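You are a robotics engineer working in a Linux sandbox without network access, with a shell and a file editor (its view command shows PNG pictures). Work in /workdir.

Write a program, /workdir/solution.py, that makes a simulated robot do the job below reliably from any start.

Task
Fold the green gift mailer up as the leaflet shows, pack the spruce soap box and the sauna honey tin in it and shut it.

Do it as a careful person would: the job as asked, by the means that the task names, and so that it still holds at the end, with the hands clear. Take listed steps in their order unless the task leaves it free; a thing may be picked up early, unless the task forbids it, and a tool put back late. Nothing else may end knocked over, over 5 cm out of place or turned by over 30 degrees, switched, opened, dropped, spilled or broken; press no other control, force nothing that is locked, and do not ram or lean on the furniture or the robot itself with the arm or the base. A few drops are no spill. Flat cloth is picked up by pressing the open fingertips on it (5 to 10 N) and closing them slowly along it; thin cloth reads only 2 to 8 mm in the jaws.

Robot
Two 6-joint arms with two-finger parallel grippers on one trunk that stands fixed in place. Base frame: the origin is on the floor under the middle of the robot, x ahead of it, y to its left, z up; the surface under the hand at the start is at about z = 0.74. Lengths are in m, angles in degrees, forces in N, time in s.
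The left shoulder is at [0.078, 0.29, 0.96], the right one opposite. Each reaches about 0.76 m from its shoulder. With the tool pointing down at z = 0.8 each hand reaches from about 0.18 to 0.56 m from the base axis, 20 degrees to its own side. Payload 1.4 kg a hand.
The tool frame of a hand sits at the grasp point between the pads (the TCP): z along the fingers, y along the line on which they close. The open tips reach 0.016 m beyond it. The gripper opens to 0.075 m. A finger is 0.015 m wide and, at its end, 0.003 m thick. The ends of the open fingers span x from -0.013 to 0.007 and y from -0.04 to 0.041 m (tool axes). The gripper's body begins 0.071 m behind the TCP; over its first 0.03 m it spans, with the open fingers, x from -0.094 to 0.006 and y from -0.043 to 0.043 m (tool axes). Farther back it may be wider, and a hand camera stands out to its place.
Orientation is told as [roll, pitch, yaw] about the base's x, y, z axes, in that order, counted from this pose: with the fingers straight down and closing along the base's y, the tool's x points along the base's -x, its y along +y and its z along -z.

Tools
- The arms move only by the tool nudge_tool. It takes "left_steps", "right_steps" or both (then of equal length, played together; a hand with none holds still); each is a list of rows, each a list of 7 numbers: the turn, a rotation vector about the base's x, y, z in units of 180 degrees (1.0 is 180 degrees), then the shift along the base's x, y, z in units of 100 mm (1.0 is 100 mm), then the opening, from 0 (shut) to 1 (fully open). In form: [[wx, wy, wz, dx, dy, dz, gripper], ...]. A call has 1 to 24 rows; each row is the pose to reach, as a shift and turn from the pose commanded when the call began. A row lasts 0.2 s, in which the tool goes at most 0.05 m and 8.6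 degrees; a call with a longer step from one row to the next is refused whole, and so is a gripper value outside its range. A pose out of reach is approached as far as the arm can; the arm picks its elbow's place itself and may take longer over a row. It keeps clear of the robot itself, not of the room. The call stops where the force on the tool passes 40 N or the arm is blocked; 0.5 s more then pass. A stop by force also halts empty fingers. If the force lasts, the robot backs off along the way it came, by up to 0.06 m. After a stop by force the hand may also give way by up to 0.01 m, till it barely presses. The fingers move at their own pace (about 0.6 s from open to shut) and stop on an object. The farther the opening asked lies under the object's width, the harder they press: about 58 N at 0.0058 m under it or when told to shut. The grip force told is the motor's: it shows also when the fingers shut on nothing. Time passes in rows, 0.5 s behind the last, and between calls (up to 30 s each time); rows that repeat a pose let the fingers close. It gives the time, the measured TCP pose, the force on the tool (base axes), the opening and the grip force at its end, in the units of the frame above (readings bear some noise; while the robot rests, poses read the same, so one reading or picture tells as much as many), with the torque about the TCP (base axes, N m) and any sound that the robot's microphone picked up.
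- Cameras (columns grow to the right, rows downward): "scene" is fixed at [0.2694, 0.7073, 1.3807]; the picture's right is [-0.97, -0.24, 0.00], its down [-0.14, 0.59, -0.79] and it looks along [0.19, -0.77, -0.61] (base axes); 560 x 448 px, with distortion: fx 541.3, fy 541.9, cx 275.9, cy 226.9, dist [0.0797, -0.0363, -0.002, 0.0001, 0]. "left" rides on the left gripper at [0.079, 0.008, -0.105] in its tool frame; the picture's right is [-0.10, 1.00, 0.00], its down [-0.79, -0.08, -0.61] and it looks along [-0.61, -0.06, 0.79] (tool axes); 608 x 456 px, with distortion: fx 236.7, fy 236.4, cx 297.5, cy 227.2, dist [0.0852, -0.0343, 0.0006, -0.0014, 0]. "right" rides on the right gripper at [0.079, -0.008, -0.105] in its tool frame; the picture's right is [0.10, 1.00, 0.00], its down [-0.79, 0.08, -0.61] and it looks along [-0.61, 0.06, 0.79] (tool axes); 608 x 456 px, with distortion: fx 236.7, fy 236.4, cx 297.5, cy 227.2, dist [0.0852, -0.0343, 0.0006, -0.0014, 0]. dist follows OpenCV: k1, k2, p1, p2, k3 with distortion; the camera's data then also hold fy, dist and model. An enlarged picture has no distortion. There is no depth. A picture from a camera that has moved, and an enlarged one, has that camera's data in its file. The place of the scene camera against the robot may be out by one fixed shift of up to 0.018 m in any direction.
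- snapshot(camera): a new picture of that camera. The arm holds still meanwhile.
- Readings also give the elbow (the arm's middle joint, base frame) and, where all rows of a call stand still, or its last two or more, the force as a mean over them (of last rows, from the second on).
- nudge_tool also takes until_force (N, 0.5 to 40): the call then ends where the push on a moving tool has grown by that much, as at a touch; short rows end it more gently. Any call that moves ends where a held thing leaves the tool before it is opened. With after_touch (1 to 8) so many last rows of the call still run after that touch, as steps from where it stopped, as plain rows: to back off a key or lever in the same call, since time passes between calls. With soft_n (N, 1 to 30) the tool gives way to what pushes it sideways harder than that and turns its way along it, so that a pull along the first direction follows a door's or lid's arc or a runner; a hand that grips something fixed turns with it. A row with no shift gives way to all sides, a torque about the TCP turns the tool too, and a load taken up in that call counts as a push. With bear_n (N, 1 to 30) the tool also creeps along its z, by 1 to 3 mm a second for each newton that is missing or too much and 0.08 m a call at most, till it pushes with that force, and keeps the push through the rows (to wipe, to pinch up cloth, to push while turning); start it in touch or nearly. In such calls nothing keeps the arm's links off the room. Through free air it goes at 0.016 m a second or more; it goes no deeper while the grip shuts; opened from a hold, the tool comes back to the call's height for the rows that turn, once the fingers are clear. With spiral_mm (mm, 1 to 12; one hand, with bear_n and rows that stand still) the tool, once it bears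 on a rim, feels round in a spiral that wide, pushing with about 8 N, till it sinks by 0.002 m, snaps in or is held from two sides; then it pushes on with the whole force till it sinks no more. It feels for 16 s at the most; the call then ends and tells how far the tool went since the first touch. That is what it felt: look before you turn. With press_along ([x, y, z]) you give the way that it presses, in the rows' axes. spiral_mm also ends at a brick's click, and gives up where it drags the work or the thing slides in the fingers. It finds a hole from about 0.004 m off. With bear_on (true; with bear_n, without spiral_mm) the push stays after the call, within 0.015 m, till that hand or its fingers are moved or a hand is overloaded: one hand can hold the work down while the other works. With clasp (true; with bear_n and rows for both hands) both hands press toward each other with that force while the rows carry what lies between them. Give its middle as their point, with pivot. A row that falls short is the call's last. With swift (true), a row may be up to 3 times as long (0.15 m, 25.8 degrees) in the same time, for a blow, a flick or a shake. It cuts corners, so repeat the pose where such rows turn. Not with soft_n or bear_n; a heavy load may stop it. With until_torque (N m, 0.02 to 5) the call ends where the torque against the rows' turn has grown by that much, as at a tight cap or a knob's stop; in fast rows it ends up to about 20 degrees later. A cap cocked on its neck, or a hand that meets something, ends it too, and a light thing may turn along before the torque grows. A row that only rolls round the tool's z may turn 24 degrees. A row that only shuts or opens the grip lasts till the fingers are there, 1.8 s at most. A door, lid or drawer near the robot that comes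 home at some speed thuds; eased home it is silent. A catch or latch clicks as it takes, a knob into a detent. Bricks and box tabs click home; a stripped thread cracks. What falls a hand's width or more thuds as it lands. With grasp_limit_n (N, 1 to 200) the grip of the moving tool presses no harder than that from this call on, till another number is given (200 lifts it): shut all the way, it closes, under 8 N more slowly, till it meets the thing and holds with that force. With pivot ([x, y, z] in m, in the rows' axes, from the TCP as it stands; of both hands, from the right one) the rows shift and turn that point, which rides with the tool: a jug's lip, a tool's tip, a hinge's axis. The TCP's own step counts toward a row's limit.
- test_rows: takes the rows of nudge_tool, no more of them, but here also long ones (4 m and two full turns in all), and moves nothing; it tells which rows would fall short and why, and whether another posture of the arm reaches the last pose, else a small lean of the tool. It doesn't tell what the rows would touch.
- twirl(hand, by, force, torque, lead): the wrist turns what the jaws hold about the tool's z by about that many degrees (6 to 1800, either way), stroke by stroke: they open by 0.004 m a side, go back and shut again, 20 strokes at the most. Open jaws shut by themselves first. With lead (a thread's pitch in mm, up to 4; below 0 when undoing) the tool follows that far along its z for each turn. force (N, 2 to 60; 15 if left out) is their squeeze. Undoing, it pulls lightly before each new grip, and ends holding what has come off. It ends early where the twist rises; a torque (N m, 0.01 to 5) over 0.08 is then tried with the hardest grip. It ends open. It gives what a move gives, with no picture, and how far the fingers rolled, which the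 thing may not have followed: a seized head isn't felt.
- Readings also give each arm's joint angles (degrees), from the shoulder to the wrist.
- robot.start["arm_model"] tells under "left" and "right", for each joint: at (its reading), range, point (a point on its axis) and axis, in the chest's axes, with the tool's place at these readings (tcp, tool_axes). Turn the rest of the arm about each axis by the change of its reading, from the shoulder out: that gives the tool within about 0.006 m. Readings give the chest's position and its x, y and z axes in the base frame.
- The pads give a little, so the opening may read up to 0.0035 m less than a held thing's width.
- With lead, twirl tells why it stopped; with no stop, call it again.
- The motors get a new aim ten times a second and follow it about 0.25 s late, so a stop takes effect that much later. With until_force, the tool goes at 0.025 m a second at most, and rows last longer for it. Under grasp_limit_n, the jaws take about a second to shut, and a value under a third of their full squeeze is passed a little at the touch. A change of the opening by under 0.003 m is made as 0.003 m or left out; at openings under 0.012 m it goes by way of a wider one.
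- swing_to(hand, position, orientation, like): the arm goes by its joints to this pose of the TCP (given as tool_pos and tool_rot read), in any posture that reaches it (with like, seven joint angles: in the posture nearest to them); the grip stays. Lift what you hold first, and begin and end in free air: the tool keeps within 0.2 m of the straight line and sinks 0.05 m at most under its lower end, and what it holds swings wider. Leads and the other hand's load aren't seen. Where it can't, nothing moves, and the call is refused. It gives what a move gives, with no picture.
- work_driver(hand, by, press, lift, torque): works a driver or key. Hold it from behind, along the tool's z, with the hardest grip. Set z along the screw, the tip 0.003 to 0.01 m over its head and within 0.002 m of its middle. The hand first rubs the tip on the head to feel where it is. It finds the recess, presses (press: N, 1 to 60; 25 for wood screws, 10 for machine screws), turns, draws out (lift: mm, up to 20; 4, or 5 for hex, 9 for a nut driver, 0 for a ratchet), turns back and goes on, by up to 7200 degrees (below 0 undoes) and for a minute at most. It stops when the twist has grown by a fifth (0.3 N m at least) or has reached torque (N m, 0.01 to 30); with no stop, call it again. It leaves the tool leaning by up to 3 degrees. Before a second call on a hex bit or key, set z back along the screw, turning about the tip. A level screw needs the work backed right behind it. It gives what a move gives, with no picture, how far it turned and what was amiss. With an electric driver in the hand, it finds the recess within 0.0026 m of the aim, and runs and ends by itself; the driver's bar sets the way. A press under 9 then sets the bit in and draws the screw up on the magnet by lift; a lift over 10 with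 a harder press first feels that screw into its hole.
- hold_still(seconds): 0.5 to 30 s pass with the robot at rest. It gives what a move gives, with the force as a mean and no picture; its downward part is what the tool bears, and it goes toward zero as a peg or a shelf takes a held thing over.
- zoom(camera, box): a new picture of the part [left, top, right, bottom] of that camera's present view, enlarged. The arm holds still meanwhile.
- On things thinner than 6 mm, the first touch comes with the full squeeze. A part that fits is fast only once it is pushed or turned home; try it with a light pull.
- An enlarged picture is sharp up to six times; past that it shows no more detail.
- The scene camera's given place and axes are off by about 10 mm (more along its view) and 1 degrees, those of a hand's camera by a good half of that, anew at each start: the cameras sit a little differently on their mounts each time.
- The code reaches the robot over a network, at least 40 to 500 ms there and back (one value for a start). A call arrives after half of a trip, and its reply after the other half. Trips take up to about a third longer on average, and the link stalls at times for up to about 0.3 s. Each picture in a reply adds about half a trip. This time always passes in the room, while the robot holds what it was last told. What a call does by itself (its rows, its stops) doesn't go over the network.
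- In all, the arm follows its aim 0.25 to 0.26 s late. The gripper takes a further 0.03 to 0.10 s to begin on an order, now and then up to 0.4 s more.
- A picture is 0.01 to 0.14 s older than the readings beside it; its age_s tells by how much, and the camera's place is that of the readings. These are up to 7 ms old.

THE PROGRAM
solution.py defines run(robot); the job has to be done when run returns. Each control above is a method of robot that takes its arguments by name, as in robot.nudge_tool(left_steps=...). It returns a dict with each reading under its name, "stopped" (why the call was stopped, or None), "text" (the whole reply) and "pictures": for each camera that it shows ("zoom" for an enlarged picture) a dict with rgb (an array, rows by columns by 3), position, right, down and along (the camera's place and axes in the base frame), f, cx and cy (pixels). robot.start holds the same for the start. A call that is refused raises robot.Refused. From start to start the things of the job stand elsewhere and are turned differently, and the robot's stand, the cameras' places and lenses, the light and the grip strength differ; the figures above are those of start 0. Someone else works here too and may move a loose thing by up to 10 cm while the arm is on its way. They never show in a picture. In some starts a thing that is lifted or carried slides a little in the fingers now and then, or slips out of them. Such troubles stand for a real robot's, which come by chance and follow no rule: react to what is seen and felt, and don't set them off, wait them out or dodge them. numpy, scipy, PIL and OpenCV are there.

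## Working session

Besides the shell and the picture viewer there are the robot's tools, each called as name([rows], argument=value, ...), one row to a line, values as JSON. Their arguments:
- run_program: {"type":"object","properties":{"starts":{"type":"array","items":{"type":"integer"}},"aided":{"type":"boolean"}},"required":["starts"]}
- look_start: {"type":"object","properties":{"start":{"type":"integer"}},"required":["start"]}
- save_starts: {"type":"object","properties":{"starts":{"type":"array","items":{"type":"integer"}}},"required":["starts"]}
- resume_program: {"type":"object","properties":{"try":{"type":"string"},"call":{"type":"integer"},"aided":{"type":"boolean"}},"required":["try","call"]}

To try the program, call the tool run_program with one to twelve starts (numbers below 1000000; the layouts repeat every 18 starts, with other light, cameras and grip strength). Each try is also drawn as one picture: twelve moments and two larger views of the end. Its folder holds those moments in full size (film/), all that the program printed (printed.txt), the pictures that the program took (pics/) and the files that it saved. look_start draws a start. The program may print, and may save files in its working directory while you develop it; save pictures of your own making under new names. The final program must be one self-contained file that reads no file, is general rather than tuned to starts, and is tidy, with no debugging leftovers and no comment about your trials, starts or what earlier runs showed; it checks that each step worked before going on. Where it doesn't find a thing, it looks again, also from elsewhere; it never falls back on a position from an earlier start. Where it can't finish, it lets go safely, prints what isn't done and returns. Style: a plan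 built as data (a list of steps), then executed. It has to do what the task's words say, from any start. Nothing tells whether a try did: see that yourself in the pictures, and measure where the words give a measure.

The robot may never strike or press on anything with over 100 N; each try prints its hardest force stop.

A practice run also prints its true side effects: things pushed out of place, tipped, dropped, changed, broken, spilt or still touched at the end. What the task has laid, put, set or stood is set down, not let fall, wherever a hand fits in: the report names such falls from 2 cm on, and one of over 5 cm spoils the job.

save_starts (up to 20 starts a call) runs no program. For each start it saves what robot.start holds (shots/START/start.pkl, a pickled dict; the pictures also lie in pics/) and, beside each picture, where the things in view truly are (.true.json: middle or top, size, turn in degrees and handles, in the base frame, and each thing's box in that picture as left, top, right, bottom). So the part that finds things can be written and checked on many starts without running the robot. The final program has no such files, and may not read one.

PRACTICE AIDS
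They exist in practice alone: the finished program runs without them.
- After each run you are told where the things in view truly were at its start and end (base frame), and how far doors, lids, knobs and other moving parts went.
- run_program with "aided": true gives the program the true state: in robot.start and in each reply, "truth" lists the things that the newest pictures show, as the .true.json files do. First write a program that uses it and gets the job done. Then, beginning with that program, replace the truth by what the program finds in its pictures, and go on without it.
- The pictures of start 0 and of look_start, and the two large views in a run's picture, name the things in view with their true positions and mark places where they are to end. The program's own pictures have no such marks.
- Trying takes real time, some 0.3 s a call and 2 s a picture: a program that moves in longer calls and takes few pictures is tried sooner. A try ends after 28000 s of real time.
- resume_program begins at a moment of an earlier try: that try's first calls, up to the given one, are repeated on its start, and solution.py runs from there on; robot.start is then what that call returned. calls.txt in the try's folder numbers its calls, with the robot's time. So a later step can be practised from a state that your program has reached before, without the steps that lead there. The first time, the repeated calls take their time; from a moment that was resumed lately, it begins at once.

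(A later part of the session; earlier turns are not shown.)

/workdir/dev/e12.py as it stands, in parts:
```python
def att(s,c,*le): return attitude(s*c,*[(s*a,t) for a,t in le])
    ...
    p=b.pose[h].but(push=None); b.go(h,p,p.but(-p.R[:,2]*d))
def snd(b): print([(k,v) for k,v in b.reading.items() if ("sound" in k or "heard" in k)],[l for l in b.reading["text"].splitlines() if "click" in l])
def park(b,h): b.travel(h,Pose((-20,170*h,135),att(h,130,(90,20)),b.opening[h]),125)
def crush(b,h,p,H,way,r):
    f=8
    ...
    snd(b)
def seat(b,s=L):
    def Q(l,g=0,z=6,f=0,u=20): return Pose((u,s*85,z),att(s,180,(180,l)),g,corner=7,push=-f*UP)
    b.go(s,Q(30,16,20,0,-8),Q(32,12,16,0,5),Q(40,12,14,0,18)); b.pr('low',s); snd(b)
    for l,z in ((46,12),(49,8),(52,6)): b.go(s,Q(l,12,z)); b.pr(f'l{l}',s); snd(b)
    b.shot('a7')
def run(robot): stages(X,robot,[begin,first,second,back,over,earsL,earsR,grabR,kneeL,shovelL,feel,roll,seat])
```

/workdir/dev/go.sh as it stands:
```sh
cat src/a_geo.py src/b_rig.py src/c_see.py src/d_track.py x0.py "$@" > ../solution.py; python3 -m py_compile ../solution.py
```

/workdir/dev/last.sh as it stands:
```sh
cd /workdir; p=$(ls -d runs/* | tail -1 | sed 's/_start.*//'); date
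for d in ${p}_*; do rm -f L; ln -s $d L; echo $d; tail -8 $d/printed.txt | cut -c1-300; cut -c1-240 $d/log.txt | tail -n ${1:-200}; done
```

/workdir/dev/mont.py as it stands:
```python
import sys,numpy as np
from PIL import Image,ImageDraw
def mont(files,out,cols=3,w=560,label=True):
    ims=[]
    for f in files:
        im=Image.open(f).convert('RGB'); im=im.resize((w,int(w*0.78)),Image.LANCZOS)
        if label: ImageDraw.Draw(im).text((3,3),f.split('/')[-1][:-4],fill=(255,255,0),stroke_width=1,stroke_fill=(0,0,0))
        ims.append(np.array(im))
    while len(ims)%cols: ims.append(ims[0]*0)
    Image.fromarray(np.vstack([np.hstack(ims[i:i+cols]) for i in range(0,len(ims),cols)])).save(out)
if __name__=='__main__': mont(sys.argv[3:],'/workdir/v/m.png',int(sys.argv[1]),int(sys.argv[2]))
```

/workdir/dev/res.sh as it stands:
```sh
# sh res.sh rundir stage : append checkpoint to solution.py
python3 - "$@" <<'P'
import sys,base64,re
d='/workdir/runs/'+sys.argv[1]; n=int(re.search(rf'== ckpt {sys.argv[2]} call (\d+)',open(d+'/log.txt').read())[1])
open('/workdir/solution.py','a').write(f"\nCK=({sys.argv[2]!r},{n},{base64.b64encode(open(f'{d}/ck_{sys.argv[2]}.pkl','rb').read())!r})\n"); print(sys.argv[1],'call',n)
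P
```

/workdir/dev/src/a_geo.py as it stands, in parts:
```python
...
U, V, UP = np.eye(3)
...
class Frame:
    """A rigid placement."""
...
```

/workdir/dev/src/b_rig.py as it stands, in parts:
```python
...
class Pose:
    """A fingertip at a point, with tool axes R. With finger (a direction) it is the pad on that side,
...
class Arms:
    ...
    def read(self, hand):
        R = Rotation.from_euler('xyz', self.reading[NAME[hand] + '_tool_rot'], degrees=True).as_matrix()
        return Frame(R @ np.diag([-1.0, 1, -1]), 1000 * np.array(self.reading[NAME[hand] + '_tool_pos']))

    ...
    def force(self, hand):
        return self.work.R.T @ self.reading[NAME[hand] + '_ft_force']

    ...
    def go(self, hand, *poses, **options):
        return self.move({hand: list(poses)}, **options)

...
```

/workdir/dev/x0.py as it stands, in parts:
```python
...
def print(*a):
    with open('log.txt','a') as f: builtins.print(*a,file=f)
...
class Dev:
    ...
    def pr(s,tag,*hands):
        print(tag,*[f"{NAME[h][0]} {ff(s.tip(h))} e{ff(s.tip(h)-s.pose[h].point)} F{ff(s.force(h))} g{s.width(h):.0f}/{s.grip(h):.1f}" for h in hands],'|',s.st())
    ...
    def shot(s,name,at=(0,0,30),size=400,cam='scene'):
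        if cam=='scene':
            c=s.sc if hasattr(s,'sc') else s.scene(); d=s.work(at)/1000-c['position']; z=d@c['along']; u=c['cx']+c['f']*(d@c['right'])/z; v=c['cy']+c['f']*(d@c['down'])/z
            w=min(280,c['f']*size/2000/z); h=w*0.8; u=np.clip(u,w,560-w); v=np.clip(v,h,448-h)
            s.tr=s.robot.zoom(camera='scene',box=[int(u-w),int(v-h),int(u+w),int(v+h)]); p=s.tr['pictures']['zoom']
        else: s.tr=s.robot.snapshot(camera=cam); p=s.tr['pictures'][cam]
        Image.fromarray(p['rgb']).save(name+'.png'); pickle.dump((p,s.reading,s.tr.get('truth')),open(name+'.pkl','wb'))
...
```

```bash
cd /workdir/dev; cat src/c_see.py src/d_track.py; cat chk.py dry.py
```

```text
# ---------------------------------------------------------------- seeing
def sample(image, pixels):
    """Values of an image at pixel positions of any shape; nan outside."""
    flat = np.asarray(pixels, np.float32).reshape(-1, 2)
    rows = np.pad(flat, ((0, -len(flat) % 512 + 512), (0, 0))).reshape(-1, 512, 2)
    values = cv2.remap(image, rows, None, cv2.INTER_LINEAR, borderValue=(np.nan,) * 4)
    return values.reshape(-1, *image.shape[2:])[:len(flat)].reshape(np.shape(pixels)[:-1] + image.shape[2:])


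class View:
    """One picture, with its lens and the camera's place as it was told."""

    def __init__(self, picture):
        self.rgb = np.asarray(picture['rgb'], np.float32)
        self.size = self.rgb.shape[:2]
        self.focal = vec(picture['f'], picture.get('fy') or picture['f'])
        self.centre = vec(picture['cx'], picture['cy'])
        self.dist = np.zeros(5) if picture.get('dist') is None else np.array(picture['dist'], float)
        axes = np.column_stack([picture['right'], picture['down'], picture['along']])
        self.camera = Frame(Rotation.from_matrix(axes).as_matrix(), 1000 * np.array(picture['position']))
        r, g, b = cv2.split(cv2.GaussianBlur(self.rgb, (0, 0), 0.7))
        self.bright = np.maximum(np.maximum(r, g), b)
        self.green = g - r
        self.greenness = np.minimum(g - r, 3 * (g - b)) / (g + r + 25)

    def project(self, points):
        """Pixels of points that are given in the camera's axes."""
        z = np.maximum(points[..., 2], 5.0)
        x, y = np.clip(points[..., 0] / z, -4, 4), np.clip(points[..., 1] / z, -4, 4)
        k1, k2, p1, p2, k3 = self.dist
        r2 = np.minimum(x * x + y * y, 2.6)
        scale = 1 + r2 * (k1 + r2 * (k2 + r2 * k3))
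        bent = np.stack([x * scale + 2 * p1 * x * y + p2 * (r2 + 2 * x * x),
                         y * scale + 2 * p2 * x * y + p1 * (r2 + 2 * y * y)], -1)
        return bent * self.focal + self.centre


def rim_samples(spacing=5.0):
    """Points along every panel's outline, with the outline's direction and the panel's number."""
    points, ways, owners = [], [], []
    for number, (_, _, _, outline) in enumerate(PANELS.values()):
        corners = np.column_stack([outline, np.zeros(len(outline))])
        for a, b in zip(corners, np.roll(corners, -1, 0)):
            count = int(np.linalg.norm(b - a) / spacing)
            points += [a + (b - a) * (k + 0.5) / count for k in range(count)]
            ways += [unit(b - a)] * count
            owners += [number] * count
    return np.array(points), np.array(ways), np.array(owners)


RIM, RIM_WAY, RIM_PANEL = rim_samples()


def placed(points, owners, angles):
    frames = folded(angles).values()
    R, t = np.array([f.R for f in frames]), np.array([f.t for f in frames])
    return np.einsum('nij,nj->ni', R[owners], points) + t[owners]


def silhouette(view, seen, angles, scale=1.0):
    """Mask of the mailer, whose axes are seen (a frame) from the camera."""
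    mask = np.zeros([round(n * scale) for n in view.size], np.uint8)
    for face in (0, CARD):
        pixels = view.project(seen(placed(RIM + face * UP, RIM_PANEL, angles)))
        pixels = np.round(16 * ((pixels + 0.5) * scale - 0.5)).astype(np.int32)
        for number in range(len(PANELS)):
            cv2.fillPoly(mask, [pixels[RIM_PANEL == number]], 1, shift=4)
    return mask


def match_rim(view, seen, angles, reach):
    """Finds, across the mailer's expected silhouette and within a reach in pixels, where green ends.
    Gives points of the flat blank, their panels, the pixels found, the normals there, and how
    many points of the silhouette were not hidden."""
    mask = silhouette(view, seen, angles).astype(np.float32)
    faces = [seen(placed(RIM + face * UP, RIM_PANEL, angles)) for face in (0, CARD)]
    low, high = view.project(faces[0]), view.project(faces[1])
    way = view.project(seen(placed(RIM + RIM_WAY, RIM_PANEL, angles))) - low
    normal = way[:, ::-1] * (1, -1) / (np.linalg.norm(way, axis=1, keepdims=True) + 1e-9)
    index, normal = np.tile(np.arange(len(RIM)), 2), np.vstack([normal, -normal])
    upper = np.sum((high - low)[index] * normal, 1) > 0
    pixel = np.where(upper[:, None], high[index], low[index])
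    free = sample(mask, pixel[:, None] + normal[:, None] * vec(2.5, 5)[:, None]).max(1) < 0.3
    keep = free & (faces[0][index, 2] > 30)
    index, normal, upper, pixel = index[keep], normal[keep], upper[keep], pixel[keep]

    offsets = np.arange(-reach - 3, reach + 3.1, 0.5)
    lines = pixel[:, None] + normal[:, None] * offsets[:, None]
    green, greenness, bright = (sample(image, lines) for image in (view.green, view.greenness, view.bright))
    drop = green[:, 4:-8] - green[:, 8:-4]
    edge = (greenness[:, :-12] > 0.13) & (greenness[:, 12:] < 0.05) & (bright[:, 12:] > 70) & (drop > 8)
    score = np.where(edge, drop * (1 - 0.5 * (offsets[6:-6] / reach) ** 2), 0)
    best, rows = np.clip(score.argmax(1), 1, score.shape[1] - 2), np.arange(len(index))
    before, peak, after = (drop[rows, best + k] for k in (-1, 0, 1))
    found = (score.max(1) > 0) & np.isfinite(before + after)
    shift = offsets[6:-6][best] + 0.25 * np.clip((after - before) / np.maximum(2 * peak - before - after, 1e-3), -2, 2)
    points = RIM[index] + CARD * upper[:, None] * UP
    middle = len(offsets) // 2
    in_view = np.minimum(bright[:, middle + 6], np.where(greenness[:, middle - 6] > 0.13, 255, bright[:, middle - 6]))
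    return (points[found], RIM_PANEL[index][found], (pixel + normal * shift[:, None])[found], normal[found],
            np.sum(in_view > 70))


def finger_apex(view, expected, inward):
    """The pixel where a dark finger ends, near an expected one, or None."""
    x, y = np.round(expected).astype(int) - (45, 45)
    patch = cv2.resize(view.rgb[y:y + 105, x:x + 90].max(2), None, fx=4, fy=4, interpolation=cv2.INTER_CUBIC)
    dark, around, apex = np.percentile(patch[-60:], 10), patch[:120], None
    for share in (10, 30):
        level = min((dark + np.percentile(around, share)) / 2, dark + 70)
        labels = cv2.connectedComponents((patch < level).astype(np.uint8))[1]
        below = np.bincount(labels[-8:].ravel())[1:]
        if level < dark + 12 or not below.any():
            return None
        rows, columns = np.nonzero(labels == below.argmax() + 1)
        height = 0.3 * inward * columns - rows
        top = height > height.max() - 4
        apex = vec(columns[top].mean(), rows[top].mean())
        if apex[1] < 24 or not 24 < apex[0] < 336:
            return None
        around = patch[int(apex[1]) - 20:int(apex[1]) - 8, int(apex[0]) - 20:int(apex[0]) + 20]
    return (apex + 0.5) / 4 - 0.5 + (x, y)


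def mount_error(view, mount, opening):
    """How the camera truly sits against its told mount (shift and roll), from the two fingertips; or None."""
    tips = np.array([(6.3, side * (opening / 2 + 0.7), 15.3) for side in (-1, 1)])
    found = [finger_apex(view, view.project(mount.inv(tip)), -np.sign(tip[1])) for tip in tips]
    if any(pixel is None for pixel in found):
        return None
    error = least_squares(lambda x: (view.project(remounted(mount, x).inv(tips)) - found).ravel(), np.zeros(4)).x
    return error if np.abs(error[:3]).max() < 20 and abs(error[3]) < 2.5 else None


def remounted(mount, error):
    return Frame(mount.R @ turn(UP, error[3]), mount.t + error[:3])


# ---------------------------------------------------------------- knowing where the hands and the mailer are
ARM_DOUBT = vec(1, 1.8, 1.8, 2.5, 2, 4, 0.5, 0.5, 0.8, 0.8, 1.5)     # joint zeros, tool tilt, tool shift
LOOK_DOUBT = vec(1.6, 1.6, 1.3, 0.35, 0.35, 0.3)                     # what these leave unexplained
ARM_PART = {LEFT: slice(0, 11), RIGHT: slice(11, 22)}
MAILER_PART = slice(22, 25)
TIP = vec(0, 0, 16)


def sag(hand, q):
    tool, points, axes = arm_at(hand, q)
    masses = ((0.8, tool((-30, 0, -100)), 6), (0.5, points[4], 4), (1.0, points[2:4].mean(0), 3),
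              (1.2, points[1:3].mean(0), 2))
    return SAG * sum(-9.81e-3 * m * np.cross(axes, c - points)[:, 2] * (np.arange(6) < n) for m, c, n in masses)


def nudged(tool, by):
    """A tool frame shifted, and turned about its tip."""
    R = turn(by[3:]) @ tool.R
    return Frame(R, tool(TIP) + by[:3] - R @ TIP)


def true_tool(hand, q, errors, rest):
    """Where the tool is at the joint angles q (with their sag), given the arm's errors."""
    return nudged(arm_at(hand, q + errors[:6])[0] @ Frame(turn(vec(*errors[6:8], 0)), errors[8:]), rest)


class Tracker(Arms):
    """Arms that learn their own errors, the mailer's place and its creases from the hands' pictures."""

    def __init__(self, robot):
        super().__init__(robot)
        self.state = np.zeros(25)
        self.doubt = np.diag(np.r_[ARM_DOUBT, ARM_DOUBT, 0, 0, 0] ** 2)
        self.rest = {h: np.zeros(6) for h in NAME}
        self.mount = {h: self.read(h).inv @ View(robot.start['pictures'][NAME[h]]).camera for h in NAME}
        self.mount_errors = {h: [] for h in NAME}
        self.angles = {}

    def as_true(self, hand, tool):
        q = joints(hand, tool)
        if q is None:
            return tool
        return true_tool(hand, q + sag(hand, q), self.state[ARM_PART[hand]], self.rest[hand])

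    def as_read(self, hand, tool):
        errors = self.state[ARM_PART[hand]]
        q = joints(hand, nudged(tool, -self.rest[hand]) @ Frame(turn(vec(*errors[6:8], 0)), errors[8:]).inv)
        return tool if q is None else arm_at(hand, q - errors[:6] - sag(hand, q))[0]

    def picture(self, hand):
        """A new view from a hand, with the joint angles at which it was taken."""
        view = View(self.robot.snapshot(camera=NAME[hand])['pictures'][NAME[hand]])
        view.hand = hand
        view.q = joints(hand, view.camera @ self.mount[hand].inv)
        if view.q is None:
            raise Trouble(f'the {NAME[hand]} arm is stretched too far to tell where it looks')
        view.q = view.q + sag(hand, view.q)
        if self.width(hand) > 55:
            error = mount_error(view, self.mount[hand], self.width(hand))
            self.mount_errors[hand] += [] if error is None else [error]
        return view

    def eye(self, view, state=None, rest=None):
        """Where the camera of a view truly was."""
        hand, errors = view.hand, self.mount_errors[view.hand]
        mount = remounted(self.mount[hand], np.median(errors, 0)) if errors else self.mount[hand]
        state, rest = self.state if state is None else state, self.rest[hand] if rest is None else rest
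        return true_tool(hand, view.q, state[ARM_PART[hand]], rest) @ mount

    def fit(self, view, place, angles, loose, moved):
        """Fits the mailer's rim in a view, beginning at a place and crease angles. loose tells how unsure
        the angles are and moved how unsure the place is. Gives the share of the rim that fits, and the result."""
        prior = np.r_[self.state[:22], place, np.zeros(6), [angles.get(name, 0.0) for name in loose]]
        doubt = np.diag(np.r_[np.zeros(22), moved, moved, moved / 2, LOOK_DOUBT, list(loose.values())] ** 2)
        doubt[:25, :25] += self.doubt
        root = np.linalg.inv(np.linalg.cholesky(doubt))

        def unpack(x):
            return self.eye(view, x, x[25:31]).inv @ on_table(*x[MAILER_PART]), {**angles, **dict(zip(loose, x[31:]))}

        used = np.r_[ARM_PART[view.hand], 22:len(prior)]
        x, information = prior.copy(), root.T @ root
        for reach in (28, 20, 14, 9, 6, 4, 3):
            seen, now = unpack(x)
            points, owners, pixels, normals, tried = match_rim(view, seen, now, reach)
            if len(points) < 25:
                return 0.0, None
            shape = placed(points, owners, now)

            def misses(seen, shape):
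                return np.sum((view.project(seen(shape)) - pixels) * normals, 1)

            base, slopes = misses(seen, shape), np.zeros((len(points), len(x)))
            for k in used:
                other, bent = unpack(x + 0.05 * (np.arange(len(x)) == k))
                slopes[:, k] = (misses(other, placed(points, owners, bent) if k > 30 else shape) - base) / 0.05
            change = np.zeros(len(x))
            for _ in range(6):
                weights = 1 / (1 + ((base + slopes @ change) / (reach / 4)) ** 2) / max(1.5, reach / 2) ** 2
                information = root.T @ root + slopes.T @ (slopes * weights[:, None])
                change = np.linalg.solve(information, root.T @ root @ (prior - x) - slopes.T @ (weights * base))
            x += change
        share = np.sum(np.abs(base + slopes @ change) < 1.5) / max(tried, 40)
        return share, (x, np.linalg.inv(information), unpack(x)[1])

    def accept(self, view, result):
        x, doubt, self.angles = result
        self.state, self.doubt, self.rest[view.hand] = x[:25], doubt[:25, :25], x[25:31]
        self.work = on_table(*x[MAILER_PART])

    def search(self, view, seeds, angles):
        """The place at which the mailer covers the green of a view best."""
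        eye, scale = self.eye(view).inv, 0.2
        vote = np.where(view.greenness > 0.13, 1, np.where(view.bright > 70, -1, 0)).astype(np.float32)
        vote = cv2.resize(vote, [round(n * scale) for n in view.size[::-1]], interpolation=cv2.INTER_AREA)
        outlines = [frame(np.column_stack([PANELS[name][3], np.zeros(len(PANELS[name][3]))]))
                    for name, frame in folded(angles).items()]
        corners, cuts = np.vstack(outlines), np.cumsum([len(o) for o in outlines])[:-1]

        def cover(place):
            pixels = np.round(16 * scale * view.project((eye @ on_table(*place))(corners))).astype(np.int32)
            mask = np.zeros(vote.shape, np.uint8)
            for polygon in np.split(pixels, cuts):
                cv2.fillPoly(mask, [polygon], 1, shift=4)
            return float(np.sum(vote * mask))

        def climb(place, steps):
            best = cover(place)
            for step in steps:
                for _ in range(6):
                    tries = [place + way * step * vec(1, 1, 0.4) for way in np.vstack([np.eye(3), -np.eye(3)])]
                    scores = [cover(p) for p in tries]
                    if max(scores) <= best:
                        break
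                    best, place = max(scores), tries[int(np.argmax(scores))]
            return best, tuple(place)

        rough = sorted((climb(np.asarray(seed, float), (40, 20)) for seed in seeds), reverse=True)
        return np.array(max(climb(np.array(place), (10, 5, 2.5)) for _, place in rough[:3])[1])

    def look(self, hand, moved=3.0, **loose):
        """Takes a picture and brings the mailer's place up to date, and the angles of the creases named
        (with how unsure each is). Tells whether the mailer was found."""
        view, place = self.picture(hand), self.state[MAILER_PART]
        loose = {name.replace('_', ' '): doubt for name, doubt in loose.items()}
        share, result = self.fit(view, place, self.angles, loose, moved) if moved < 50 else (0.0, None)
        if share < 0.7:
            turns = range(-30, 31, 30) if moved < 150 else range(-180, 180, 30)
            seeds = [place + (dx, dy, a) for dx, dy in ((0, 0), (70, 0), (-70, 0), (0, 70), (0, -70)) for a in turns]
            again = self.fit(view, self.search(view, seeds, self.angles), self.angles, loose, 25.0)
            share, result = again if again[0] > share + 0.05 else (share, result)
        self.share = share
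        if share > 0.5:
            self.accept(view, result)
        return share > 0.5
exec(open('/workdir/dev/src/a_geo.py').read())
from scipy.spatial import cKDTree
np.set_printoptions(precision=1,suppress=True,linewidth=200)
GX=np.load('/workdir/dev/guard_x.npy').reshape(-1,7); LK=[0,1,1,1,2,2,3]
def segd(a0,a1,b0,b1):
    d1=a1-a0; d2=b1-b0; r=a0-b0
    a=(d1*d1).sum(-1)+1e-12; e=(d2*d2).sum(-1)+1e-12; f=(d2*r).sum(-1); c=(d1*r).sum(-1); b=(d1*d2).sum(-1)
    s=np.clip((b*f-c*e)/(a*e-b*b+1e-14),0,1); t=np.clip((b*s+f)/e,0,1); s=np.clip((b*t-c)/a,0,1)
    return np.linalg.norm(r+d1*s[...,None]-d2*t[...,None],axis=-1)
def caps(h,T):
    q=joints(h,T)
    if q is None: return None
    _,P,A=arm_at(h,q); n=A[1]; d3=unit(P[3]-P[2]); d4=unit(P[4]-P[3]); x0=-h*A[4]; R=T.R; z=R[:,2]
    F=np.array([(P[3],np.cross(n,d3),h*n,d3),(P[4],x0,h*n,d4),(P[4],x0,h*np.cross(z,x0),z),(T.t,R[:,0],h*R[:,1],z)])[LK]
    a=F[:,0]+np.einsum('kij,ki->kj',F[:,1:],GX[:,:3]); b=F[:,0]+np.einsum('kij,ki->kj',F[:,1:],GX[:,3:6])
    return np.vstack([a,P[2]]),np.vstack([b,P[3]]),np.r_[GX[:,6],33]
def guard(c1,c2): return (segd(c1[0][:,None],c1[1][:,None],c2[0][None],c2[1][None])-c1[2][:,None]-c2[2][None]).min()
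_c={}
def cloud(g,h=1):
    g=round(g/2)*2
    if (g,h) in _c: return _c[g,h]
    P=[]
    for z in (16,12,8,2,-4,-10,-18,-26,-35,-44,-55):
        xl=np.interp(-z,[-16,8,28,43,53],[-8,-27,-45,-64,-95]); t=np.interp(-z,[-16,8,55],[3,7,25])
        for x in np.linspace(xl,7,2+int((7-xl)/14)):
            for y in (g/2,g/2+t): P+=[(x,y,z),(x,-y,z)]
    w=max(41,g/2+25)
    for z in (-71,-92):
        for x in np.linspace(-94,6,7):
            for y in np.linspace(-41,41,6): P.append((x,y,z))
    for x in np.linspace(-94,6,7): P+=[(x,w,-70),(x,-w,-70)]
    for z in range(-105,-196,-18):
        for a in range(0,360,36): P.append((-43.7+30*cos(a),30*sin(a),z))
    for x in range(-10,80,12): P+=[(x,8*h+d,-120+e) for d in(-7,7) for e in(-7,7)]
    P+=[(88+a,8*h+b,-116+c) for a in(-14,14) for b in(-14,14) for c in(-14,14)]
    _c[g,h]=np.array(P,float); return _c[g,h]
def platform(P,c):
    f=lambda X:np.linalg.norm(np.maximum(np.stack([X[:,0]-134,X[:,2]-844],-1),0),axis=-1)
    return min(f(P).min()-28,(np.minimum(f(c[0]),f(c[1]))-c[2])[1:6].min()-25)
POLY={k:np.array(v[3],float) for k,v in PANELS.items()}
def paneld(Q,poly):
    a=poly; d=np.roll(poly,-1,0)-a; r=Q[:,None,:2]-a; t=np.clip((r*d).sum(-1)/(d*d).sum(-1),0,1); e=np.linalg.norm(r-t[...,None]*d,axis=-1).min(1)
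    y=r[...,1]; cr=((y>0)!=(y-d[:,1]>0))&(r[...,0]<y*d[:,0]/np.where(d[:,1]==0,1e-9,d[:,1])); ins=cr.sum(1)%2==1
    return np.hypot(np.where(ins,0,e),Q[:,2]-1.5)-1.5
def card(Pm,Pt,fr,touch=()):
    """min distance hand cloud (mailer frame) to panels; touched panels count only for points >30 mm behind the tip"""
    o={}; far=Pt[:,2]<-14
    for k,F in fr.items():
        Q=F.inv(Pm[far] if k in touch or abs(F.R[2,2]-1)<1e-3 else Pm); o[k]=paneld(Q,POLY[k]).min()
    o['table']=Pm[far,2].min(); k=min(o,key=o.get); return o[k],k
def tool(P,R,g=0,finger=None,x=0):
    tp=vec(x,0 if finger is None else np.sign(R[:,1]@finger)*g/2,16); return Frame(R,np.asarray(P,float)-R@tp),g
def check(M,L=None,Rr=None,ang=None,touch=()):
    """L,Rr: (Frame in mailer axes,g)"""
    o={}; cs={}; Ps={}; fr=folded(ang) if ang is not None else None
    if fr and 'root' in ang: fr={k:fr[ang['root']].inv@v for k,v in fr.items()}
    for h,t in ((1,L),(-1,Rr)):
        if t is None: continue
        n='LR'[h<0]; T=M@t[0]; o['j'+n]=joint_room(h,T); c=caps(h,T)
        if c is None: continue
        cs[h]=c; Pt=cloud(t[1],h); Ps[h]=T(Pt); o['p'+n]=platform(Ps[h],c)
        if fr: d,k=card(t[0](Pt),Pt,fr,touch); o[f'c{n}:{k}']=d
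    if len(cs)==2: o['guard']=guard(cs[1],cs[-1]); o['hh']=cKDTree(Ps[1]).query(Ps[-1])[0].min()-3
    return o
NEED={'j':6,'p':15,'c':10,'g':22,'h':18}
def slack(o): return min((v-NEED[k[0]])*(2 if k[0]=='j' else 1) for k,v in o.items())
def fmt(o): return ' '.join(f'{k}={v:.0f}' for k,v in o.items() if v<NEED[k[0]]+25)
def worst(os):
    w={}
    for o in os:
        for k,v in o.items(): w[k]=min(v,w.get(k,1e9))
    return w
def pol(H,n,a,r): return np.array(H,float)+(-np.array(n,float)*cos(a)+UP*sin(a))*r
def search(f,bounds,n=250,seed=0,it=250):
    rng=np.random.default_rng(seed); lo,hi=np.array(bounds,float).T; sc=lambda x:slack(f(*x))
    X=lo+(hi-lo)*rng.random((n,len(lo))); S=[sc(x) for x in X]; x=X[np.argmax(S)]; s=max(S)
    for i in range(it):
        y=np.clip(x+(hi-lo)*rng.normal(0,0.15*(1-i/it)+0.01,len(lo))*(rng.random(len(lo))<0.6),lo,hi); t=sc(y)
        if t>=s: x,s=y,t
    return x.round(),round(s),fmt(f(*x))
def htool(P,A,g):
    low=min((A@vec(x,y*(g/2+3),0))[2] for x in(-8,7) for y in(-1,1)); return tool(np.array(P)-low*UP,A,g)
def att(s,c,*le): return attitude(s*c,*[(s*a,b) for a,b in le])
def two(M,s,work,hold,ang,touch=()): return check(M,*((work,hold) if s>0 else (hold,work)),ang,touch)
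def polar(hinge, way, angle, radius): return np.asarray(hinge, float) + radius * (way * cos(angle) + UP * sin(angle))
"""dry run: python3 dry.py x y yaw  -> clearances per nudge call"""
import sys,builtins,traceback
src=open('/workdir/solution.py').read(); exec(open('/workdir/dev/chk.py').read()); S={}; exec(src,S)
S['print']=lambda *a:None
S['Dev'].shot=lambda *a,**k:None; S['Dev'].scene=lambda *a:None
def _init(self,robot):
    S['Arms'].__init__(self,robot); self.state=np.zeros(25); self.state[22:]=robot.m; self.work=S['on_table'](*robot.m); self.angles={}; self.share=1; self.rest={h:np.zeros(6) for h in NAME}
Tk=S['Tracker']; Tk.__init__=_init; Tk.as_true=Tk.as_read=lambda s,h,t:t; Tk.look=lambda *a,**k:True; S['Dev'].look=Tk.look
_ld=S['loaded']; S['loaded']=lambda h,t,at,F:(FJ.append(joint_room(h,_ld(h,t,at,F))),t)[1]; FJ=[]
class Fake:
    Refused=Exception
    def __init__(s,x,y,yaw):
        s.T={1:Frame(attitude(180),(300,145,973)),-1:Frame(attitude(180),(320,-95,953))}; s.g={1:75,-1:75}; s.t=0; s.m=(x,y,yaw); s.start=s.rd(); s.seen={}
    def rd(s):
        r={'text':'','stopped':None,'clock':s.t,'truth':[{'name':'green gift mailer','centre':[s.m[0]/1000,s.m[1]/1000,.741],'yaw':s.m[2]-90,'tilt':0}],'dry':1}
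        for h,n in NAME.items():
            r[n+'_tool_pos']=s.T[h].t/1000; r[n+'_tool_rot']=Rotation.from_matrix(s.T[h].R@np.diag([-1.,1,-1])).as_euler('xyz',degrees=True)
            r[n+'_grip_width']=s.g[h]/1000; r[n+'_grip_force']=99; r[n+'_ft_force']=np.array([0,0,9.])
        return r
    def nudge_tool(s,**kw):
        T0=dict(s.T); os=[]; fr=[f for f in traceback.extract_stack() if f.filename=='<string>' and f.name not in('play','move','go','<genexpr>','travel','f','stages','run')]
        f=sys._getframe()
        while f.f_code.co_name!='move': f=f.f_back
        A=f.f_locals['self']; M=Frame(A.work.R,A.work.t)
        for i in range(len(kw.get('left_steps') or kw.get('right_steps'))):
            for h,n in NAME.items():
                if n+'_steps' in kw: r=np.array(kw[n+'_steps'][i]); s.T[h]=Frame(turn(r[:3],180)@T0[h].R,T0[h].t+100*r[3:6]); s.g[h]=75*r[6]
            o=check(M,(M.inv@s.T[1],s.g[1]),(M.inv@s.T[-1],s.g[-1]),getattr(A,'expect',A.angles),getattr(A,'touch',())); s.t+=.2
            if FJ: o['jload']=min(FJ); FJ.clear()
            os.append(o)
        s.t+=.7; key='>'.join(f'{f.name}:{f.lineno}' for f in fr[-2:]); s.seen[key]=worst(os+[s.seen.get(key,{})])
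        return s.rd()
R=Fake(*map(float,sys.argv[1:4])); S['run'](R); lim=float(sys.argv[4]) if len(sys.argv)>4 else 0
for k,o in R.seen.items():
    b=' '.join(f'{n}={v:.0f}' for n,v in o.items() if v<NEED[n[0]]+lim)
    if b: print(k,b)
print('time',round(R.t))
```

View /workdir/start0/pics/000_scene.png

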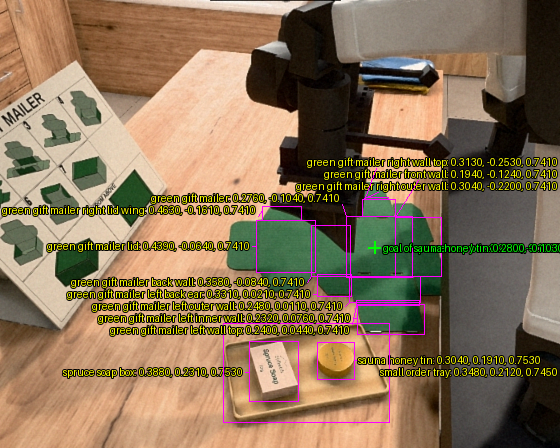

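```bash
cd /workdir/runs; ls | tail -12; for d in 049_start13 050_start13; do echo $d; cut -c1-220 $d/log.txt | tail -32; done
```

```text
040_start13
041_start13
042_start13
043_start13
044_start13
045_start13
046_start13
047_start13
048_start13
049_start13
050_start13
051_start13
049_start13
feel -8.7 l -29,84,58 e-1,-9,4 F5,0,-2 g0/43.5 r -49,-49,23 e6,-5,-3 F-1,-6,24 g2/59.9 | B=76 F=88 lbe=89 lfe=89 li=32 lo=88 lt=4 rbe=71 rfe=76 M11,-10,1 y-2 t0
feel -3.6 l -30,89,57 e-2,-4,3 F2,5,2 g0/43.7 r -49,-40,23 e6,4,-3 F0,-7,25 g2/60.2 | B=76 F=88 lbe=90 lfe=90 li=32 lo=90 lt=4 rbe=71 rfe=76 M11,-10,1 y-2 t0
feel -0.3 l -30,92,56 e-2,-0,2 F-5,7,3 g0/43.0 r -49,-37,23 e6,7,-3 F1,-6,24 g2/59.7 | B=76 F=88 lbe=90 lfe=90 li=32 lo=90 lt=4 rbe=71 rfe=76 M11,-10,1 y-2 t0
up l -28,96,70 e0,7,-4 F-0,0,-1 g26/0.1 | B=76 F=87 lbe=89 lfe=90 li=32 lo=90 lt=4 rbe=71 rfe=76 M11,-10,1 y-2 t0
== ckpt feel call 119 t=162.2
over l -29,81,77 e-1,-2,4 F-2,4,2 g29/0.1 | B=76 F=87 lbe=90 lfe=90 li=46 lo=90 lt=11 rbe=71 rfe=76 M11,-10,1 y-2 t0
press68 l -29,77,66 e-1,-4,-2 F-0,1,6 g29/1.0 | B=76 F=87 lbe=90 lfe=90 li=79 lo=90 lt=19 rbe=71 rfe=76 M11,-10,1 y-2 t0
press63 l -29,74,56 e-1,-3,-7 F0,1,6 g29/0.8 | B=76 F=87 lbe=90 lfe=90 li=106 lo=90 lt=19 rbe=71 rfe=76 M11,-10,1 y-2 t0
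press56 l -29,71,50 e-1,-3,-6 F-2,0,5 g29/0.6 | B=76 F=87 lbe=89 lfe=90 li=114 lo=90 lt=18 rbe=71 rfe=76 M11,-10,1 y-2 t0
press46 l -29,69,43 e-1,1,-3 F-1,2,6 g26/3.6 | B=76 F=87 lbe=90 lfe=90 li=128 lo=90 lt=17 rbe=71 rfe=76 M11,-10,1 y-2 t0
t25 l -27,71,35 e-5,4,-1 F-4,5,13 g25/5.1 | B=76 F=87 lbe=90 lfe=90 li=126 lo=90 lt=26 rbe=71 rfe=76 M11,-10,0 y-2 t0
t18 l -25,72,28 e-7,3,1 F-5,6,17 g23/9.0 | B=77 F=87 lbe=90 lfe=90 li=124 lo=90 lt=34 rbe=71 rfe=76 M11,-10,0 y-2 t0
   ! stopped in row 2 (left hand): the held thing left the tool; the commanded pose is now the  []
t10 l -22,76,24 e-7,3,5 F-3,0,7 g19/15.3 | B=77 F=86 lbe=90 lfe=90 li=122 lo=90 lt=42 rbe=71 rfe=76 M11,-10,0 y-2 t0
[] []
== ckpt roll call 127 t=172.5
squeeze l -16,90,24 e-8,5,6 F-3,2,20 g9/55.4 r -47,-35,25 e8,9,-1 F-4,-4,9 g2/60.2 | B=78 F=86 lbe=90 lfe=90 li=124 lo=90 lt=55 rbe=71 rfe=76 M12,-9,1 y-2 t1
[] []
open l -9,84,19 e-1,-1,1 F0,-0,4 g35/0.1 | B=78 F=86 lbe=89 lfe=90 li=118 lo=90 lt=39 rbe=71 rfe=76 M12,-8,0 y-1 t0
up l -50,83,95 e0,-2,-3 F3,-3,-0 g35/0.1 | B=78 F=87 lbe=77 lfe=84 li=72 lo=50 lt=25 rbe=71 rfe=76 M11,-7,1 y-1 t0
== ckpt seat call 132 t=176.7
050_start13
high l -3,82,46 e2,-4,-1 F-4,2,0 g30/1.1 | B=78 F=87 lbe=89 lfe=89 li=109 lo=88 lt=28 rbe=71 rfe=76 M12,-10,1 y-2 t0
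squeeze l -4,88,46 e1,2,-1 F5,-0,4 g11/50.2 r -46,-35,26 e9,9,-1 F-0,-3,9 g2/60.1 | B=78 F=87 lbe=90 lfe=90 li=125 lo=90 lt=44 rbe=71 rfe=76 M12,-10,1 y-2 t0
[] []
free l -4,88,46 e1,2,-1 F4,0,5 g10/44.6 | B=79 F=87 lbe=90 lfe=90 li=125 lo=90 lt=49 rfe=76 M12,-10,0 y-2 t0
t-8 l -3,74,44 e2,-11,-3 F-2,3,14 g9/43.6 | B=79 F=87 lbe=90 lfe=90 li=124 lo=90 lt=53 rfe=76 M15,-26,0 y-2 t0
[] []
t-16 l -2,69,43 e3,-14,-4 F-2,4,15 g11/51.8 | B=79 F=87 lbe=90 lfe=90 li=122 lo=90 lt=57 rbe=71 rfe=76 M17,-31,0 y-1 t0
[] []
t-24 l -1,66,43 e4,-17,-4 F0,4,17 g13/59.8 | B=80 F=87 lbe=90 lfe=90 li=121 lo=90 lt=58 rfe=76 M19,-35,0 y0 t0
[] []
t-30 l -4,65,39 e1,-17,-8 F0,4,15 g14/60.3 | B=80 F=87 lbe=90 lfe=90 li=121 lo=90 lt=58 rfe=76 M20,-38,0 y1 t0
[] []
open l -5,85,43 e-0,2,-4 F6,-5,0 g36/1.8 | B=80 F=87 lbe=90 lfe=90 li=116 lo=90 lt=43 rfe=76 ro=3 M19,-11,5 y-2 t3
up l -36,57,102 e-2,0,-3 F1,-3,-2 g36/0.1 | F=87 lbe=88 lfe=89 li=93 lo=83 lt=32 rbe=71 rfe=76 ro=4 rt=2 M-12,-27,26 y1 t10
== ckpt seat call 140 t=185.7
```

```bash
cd /workdir/dev; python3 - <<'P'
import re
s=open('e12.py').read()
i=s.index('def seat'); j=s.index('def run')
s=s[:i]+'''def seat(b,s=L):
    b.strict=0
    def Q(l,g=0,z=6,f=0,u=20): return Pose((u,s*84,z),att(s,180,(180,l)),g,corner=7,push=-f*UP)
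    b.go(s,Q(30,24,24,0,-10)); b.pr('a',s)
    b.go(s,Q(34,22,20,0,5),Q(40,18,16,0,18)); b.pr('low',s); snd(b)
    b.go(s,Q(42,14,14,0,20)); b.pr('low',s); snd(b); b.shot('a6',(0,60,40),250)
    for l,z in ((46,12),(49,8),(52,6),(55,6)): b.go(s,Q(l,13,z)); b.pr(f'l{l}',s); snd(b)
    b.shot('a7',(0,60,40),250)
    b.go(s,Q(45,30,12)); b.pr('open',s); b.go(s,Q(30,30,80,0,-20)); b.pr('up',s)
'''+s[j:]
open('e12.py','w').write(s)
P
sh go.sh x1.py e12.py; sh res.sh 049_start13 roll
```

```text
049_start13 call 127
```

resume_program(try="049_start13", call=127, aided=true)

```text
start 13: the program ran to its end; ended at 184 s after 12 calls; force stops 0; side effects: gift box front is still touched; picture: runs/052_start13/film.png
truly, at the start (base frame, m): green gift mailer middle [0.351, -0.133, 0.741], turned -106.0 degrees; spruce soap box middle [0.27, 0.183, 0.753], turned -91.0 degrees; green gift mailer inside top [0.355, -0.134, 0.743], turned -106.0 degrees; sauna honey tin middle [0.363, 0.175, 0.753], turned -101.0 degrees; green gift mailer front wall middle [0.27, -0.11, 0.741], turned to 0.0 degrees (shut 90.0, open 0.0); green gift mailer left front ear middle [0.3, -0.006, 0.741], turned to -0.0 degrees (shut 90.0, open 0.0); green gift mailer left outer wall middle [0.383, -0.018, 0.741], turned to -0.0 degrees (shut 90.0, open 0.0); green gift mailer back wall middle [0.432, -0.156, 0.741], turned to -0.0 degrees (shut 90.0, open 0.0); green gift mailer right front ear middle [0.241, -0.215, 0.741], turned to -0.0 degrees (shut 90.0, open 0.0); green gift mailer right outer wall middle [0.318, -0.247, 0.741], turned to -0.0 degrees (shut 90.0, open 0.0); green gift mailer left wall top middle [0.392, 0.014, 0.741], turned to 0.0 degrees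 (shut 90.0, open 0.0); green gift mailer left back ear middle [0.46, -0.051, 0.741], turned to 0.0 degrees (shut 90.0, open 0.0); small order tray middle [0.315, 0.179, 0.745], turned -95.0 degrees; green gift mailer right wall top middle [0.309, -0.28, 0.741], turned to 0.0 degrees (shut 90.0, open 0.0); green gift mailer right back ear middle [0.401, -0.26, 0.741], turned to 0.0 degrees (shut 90.0, open 0.0); green gift mailer left inner wall middle [0.401, 0.046, 0.741], turned to 0.0 degrees (shut 90.0, open 0.0)
truly, at the end (base frame, m): green gift mailer middle [0.408, -0.165, 0.742], turned -116.0 degrees; spruce soap box middle [0.27, 0.183, 0.753], turned -91.0 degrees; green gift mailer inside top [0.411, -0.167, 0.744], turned -116.0 degrees; sauna honey tin middle [0.363, 0.175, 0.753], turned -101.0 degrees; green gift mailer right front ear middle [0.337, -0.232, 0.773], turned to 76.2 degrees (shut 90.0, open 0.0); green gift mailer front wall middle [0.356, -0.141, 0.773], turned to 83.9 degrees (shut 90.0, open 0.0); green gift mailer left inner wall middle [0.452, -0.074, 0.812], turned to 72.8 degrees (shut 90.0, open 0.0); green gift mailer left front ear middle [0.416, -0.071, 0.775], turned to 81.5 degrees (shut 90.0, open 0.0); green gift mailer left wall top middle [0.463, -0.051, 0.794], turned to 27.0 degrees (shut 90.0, open 0.0); green gift mailer left outer wall middle [0.455, -0.068, 0.767], turned to 50.5 degrees (shut 90.0, open 0.0); green gift mailer right outer wall middle [0.356, -0.272, 0.742], turned to 0.8 degrees (shut 90.0, open 0.0); green gift mailer right back ear middle [0.401, -0.265, 0.774], turned to 71.2 degrees (shut 90.0, open 0.0); green gift mailer left back ear middle [0.48, -0.101, 0.776], turned to 77.8 degrees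 (shut 90.0, open 0.0); green gift mailer right wall top middle [0.341, -0.303, 0.742], turned to -0.1 degrees (shut 90.0, open 0.0); green gift mailer back wall middle [0.461, -0.192, 0.772], turned to 79.2 degrees (shut 90.0, open 0.0); green gift mailer left lid wing middle [0.519, -0.11, 0.855], turned to -0.1 degrees (shut 90.0, open 0.0)
truly, parts that move: green gift mailer front wall turns from 90 (shut) to 0 (open) degrees: 0 at the start, 0 to 86.8 on the way, 83.9 at the end; green gift mailer left front ear turns from 90 (shut) to 0 (open) degrees: -0 at the start, -0 to 89.9 on the way, 81.5 at the end; green gift mailer left outer wall turns from 90 (shut) to 0 (open) degrees: -0 at the start, -0 to 90.4 on the way, 50.5 at the end; green gift mailer back wall turns from 90 (shut) to 0 (open) degrees: -0 at the start, -0 to 79.4 on the way, 79.2 at the end; green gift mailer right front ear turns from 90 (shut) to 0 (open) degrees: -0 at the start, -0 to 76.2 on the way, 76.2 at the end; green gift mailer right outer wall turns from 90 (shut) to 0 (open) degrees: -0 at the start, -0 to 0.8 on the way, 0.8 at the end; green gift mailer left wall top turns from 90 (shut) to 0 (open) degrees: 0 at the start, 0 to 50.8 on the way, 27 at the end; green gift mailer left back ear turns from 90 (shut) to 0 (open) degrees: 0 at the start, 0 to 90 on the way, 77.8 at the end
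```

```bash
cd /workdir/dev; sh last.sh
```

```text
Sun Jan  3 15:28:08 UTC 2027
runs/052_start13
a l -18,84,23 e-8,-0,-1 F-6,3,6 g22/3.4 | B=78 F=87 lbe=90 lfe=90 li=121 lo=90 lt=41 rbe=71 rfe=76 M11,-10,0 y-2 t0
   ! stopped in row 2 (left hand): the held thing left the tool; the commanded pose is now the  []
low l 12,84,19 e-6,-0,3 F-2,0,4 g19/6.8 | B=78 F=83 lbe=90 lfe=90 li=123 lo=90 lt=44 rbe=71 rfe=76 M29,-14,1 y-4 t0
[] []
low l 19,85,18 e-1,1,4 F-8,3,19 g15/11.4 | B=78 F=83 lbe=90 lfe=90 li=123 lo=90 lt=48 rbe=71 rfe=76 M34,-15,2 y-4 t1
[] []
l46 l 22,83,22 e2,-1,10 F-6,1,16 g15/15.4 | B=79 F=83 lbe=90 lfe=90 li=123 lo=90 lt=49 rbe=71 rfe=76 M35,-16,2 y-4 t1
[] []
l49 l 28,82,23 e8,-2,15 F-8,5,22 g14/12.9 | B=79 F=83 lbe=90 lfe=90 li=123 lo=90 lt=50 rbe=71 rfe=76 M37,-17,3 y-5 t1
[] []
l52 l 33,81,25 e13,-3,19 F-10,5,22 g14/11.3 | B=79 F=82 lbe=90 lfe=90 li=122 lo=90 lt=50 rbe=71 rfe=76 M38,-18,2 y-5 t1
[] []
l55 l 36,80,28 e16,-4,22 F-9,7,20 g14/9.3 | B=79 F=82 lbe=90 lfe=90 li=122 lo=90 lt=51 rbe=71 rfe=76 M38,-18,2 y-5 t1
[] []
open l 23,80,16 e3,-4,4 F-2,0,1 g30/0.1 | B=79 F=83 lbe=89 lfe=89 li=117 lo=90 lt=40 rbe=71 rfe=76 M28,-12,1 y-3 t0
up l -10,81,83 e10,-3,3 F-0,1,-1 g30/0.1 | B=79 F=84 lbe=78 lfe=82 li=73 lo=52 lt=27 rbe=71 rfe=76 M26,-10,1 y-3 t1
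== ckpt seat call 139 t=183.8
```

```bash
cd /workdir/L; ls; python3 ../dev/mont.py 2 700 a6.png a7.png
```

```text
a6.pkl
a6.png
a7.pkl
a7.png
calls.txt
ck_seat.pkl
film
film.png
log.txt
pics
printed.txt
solution.py
python3.13: can't open file '/workdir/runs/052_start13/../dev/mont.py': [Errno 2] No such file or directory
```

View /workdir/v/m.png

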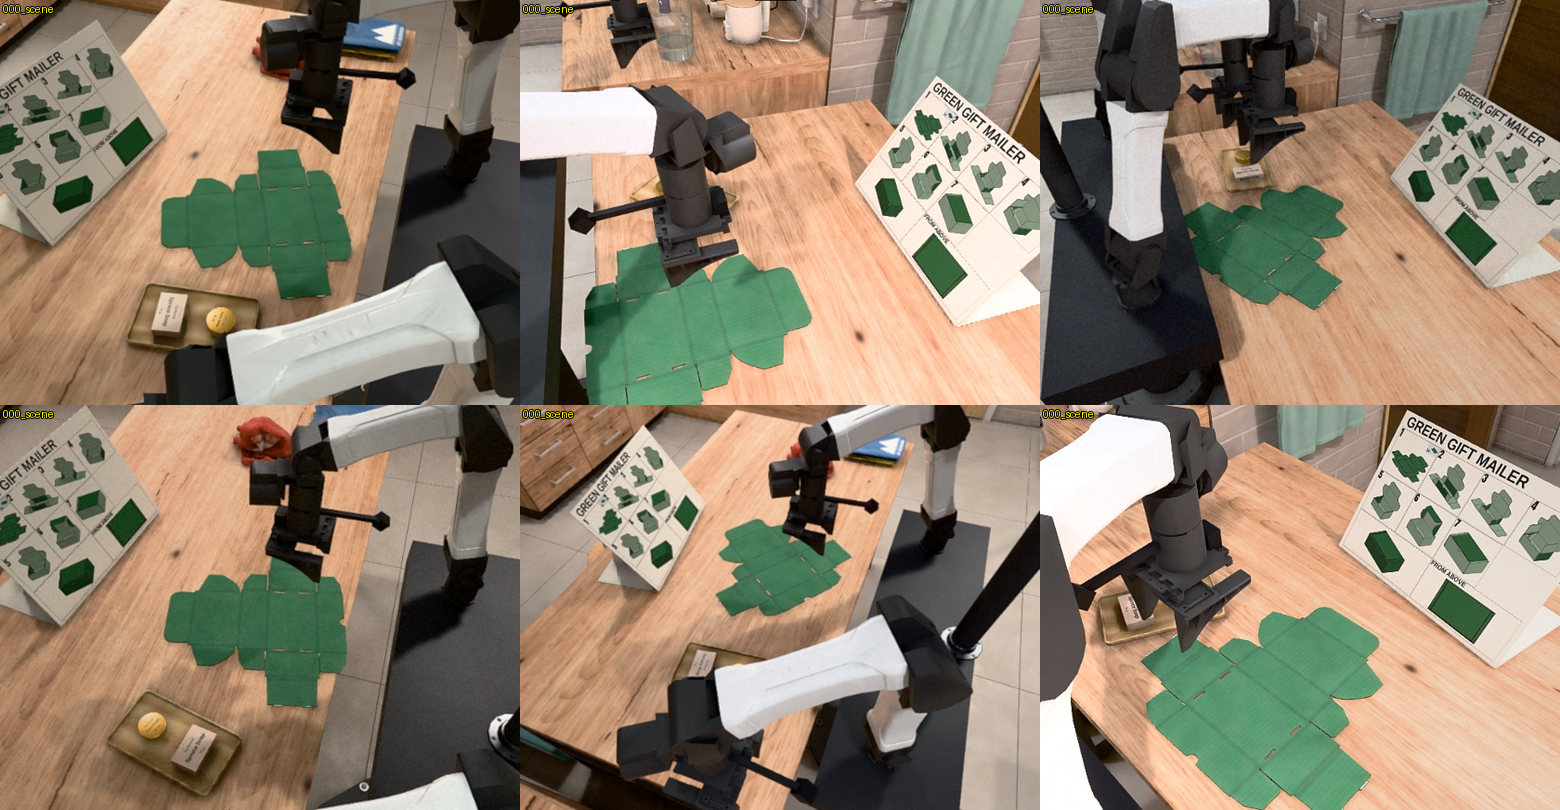

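```bash
cd /workdir/L; python3 /workdir/dev/mont.py 2 600 a6.png a7.png
```

```text
(no output)
```

View /workdir/v/m.png

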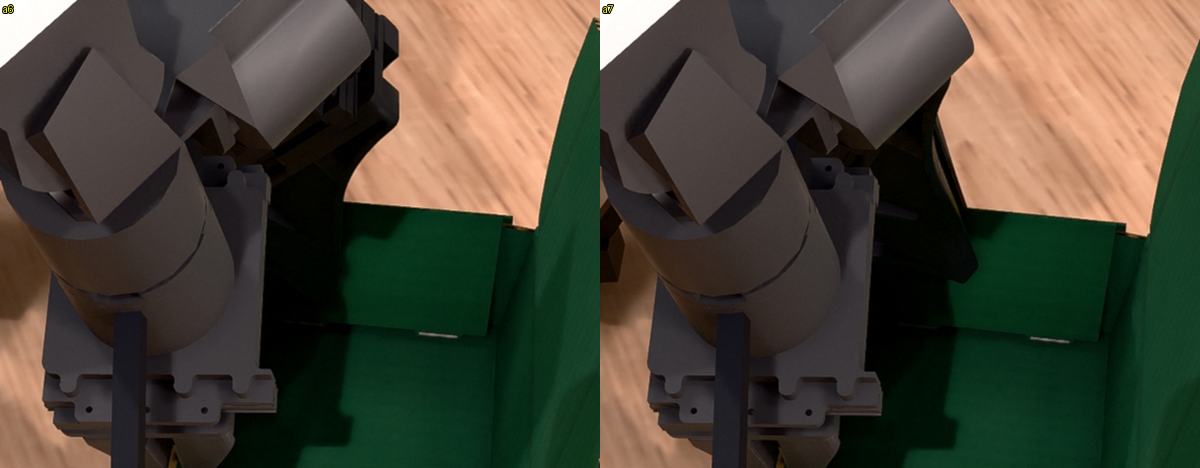

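```bash
cd /workdir/dev; python3 - <<'P'
import re
s=open('e12.py').read()
i=s.index('def seat'); j=s.index('def run')
s=s[:i]+'''def seat(b,s=L):
    b.strict=0; b.work=b.work@Frame(t=U*11)
    def Q(l,g=0,z=6,f=0,u=30): return Pose((u,s*(90-g/2),z),att(s,180,(180,l)),g,corner=7,push=-f*UP)
    b.go(s,Q(30,32,26,0,-25)); b.pr('a',s)
    b.go(s,Q(34,32,24,0,0),Q(42,32,22,0,22),Q(48,32,20)); b.pr('low',s); b.shot('a6',(0,60,40),300)
    for l,z in ((48,14),(48,8),(52,7),(56,7),(59,7)):
        b.go(s,Q(l,30,z)); b.pr(f'l{l}',s)
        if b.force(s)[2]>14: break
    for g in (24,18,15,12,9,6): b.go(s,Q(l,g,z)); b.pr(f'g{g}',s); snd(b)
    b.shot('a7',(0,60,40),300)
    b.go(s,Q(l,30,12)); b.pr('open',s); b.go(s,Q(40,30,90,0,-20)); b.pr('up',s)
'''+s[j:]
s=s.replace('''def snd(b): print([(k,v) for k,v in b.reading.items() if ("sound" in k or "heard" in k)],[l for l in b.reading["text"].splitlines() if "click" in l])''','''def snd(b):
    o=[(k,v) for k,v in b.reading.items() if ("sound" in k or "heard" in k)]+[l for l in b.reading["text"].splitlines() if "click" in l]
    if o: print('SOUND',o)''')
open('e12.py','w').write(s)
P
sh go.sh x1.py e12.py; sh res.sh 049_start13 roll
```

```text
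049_start13 call 127
```

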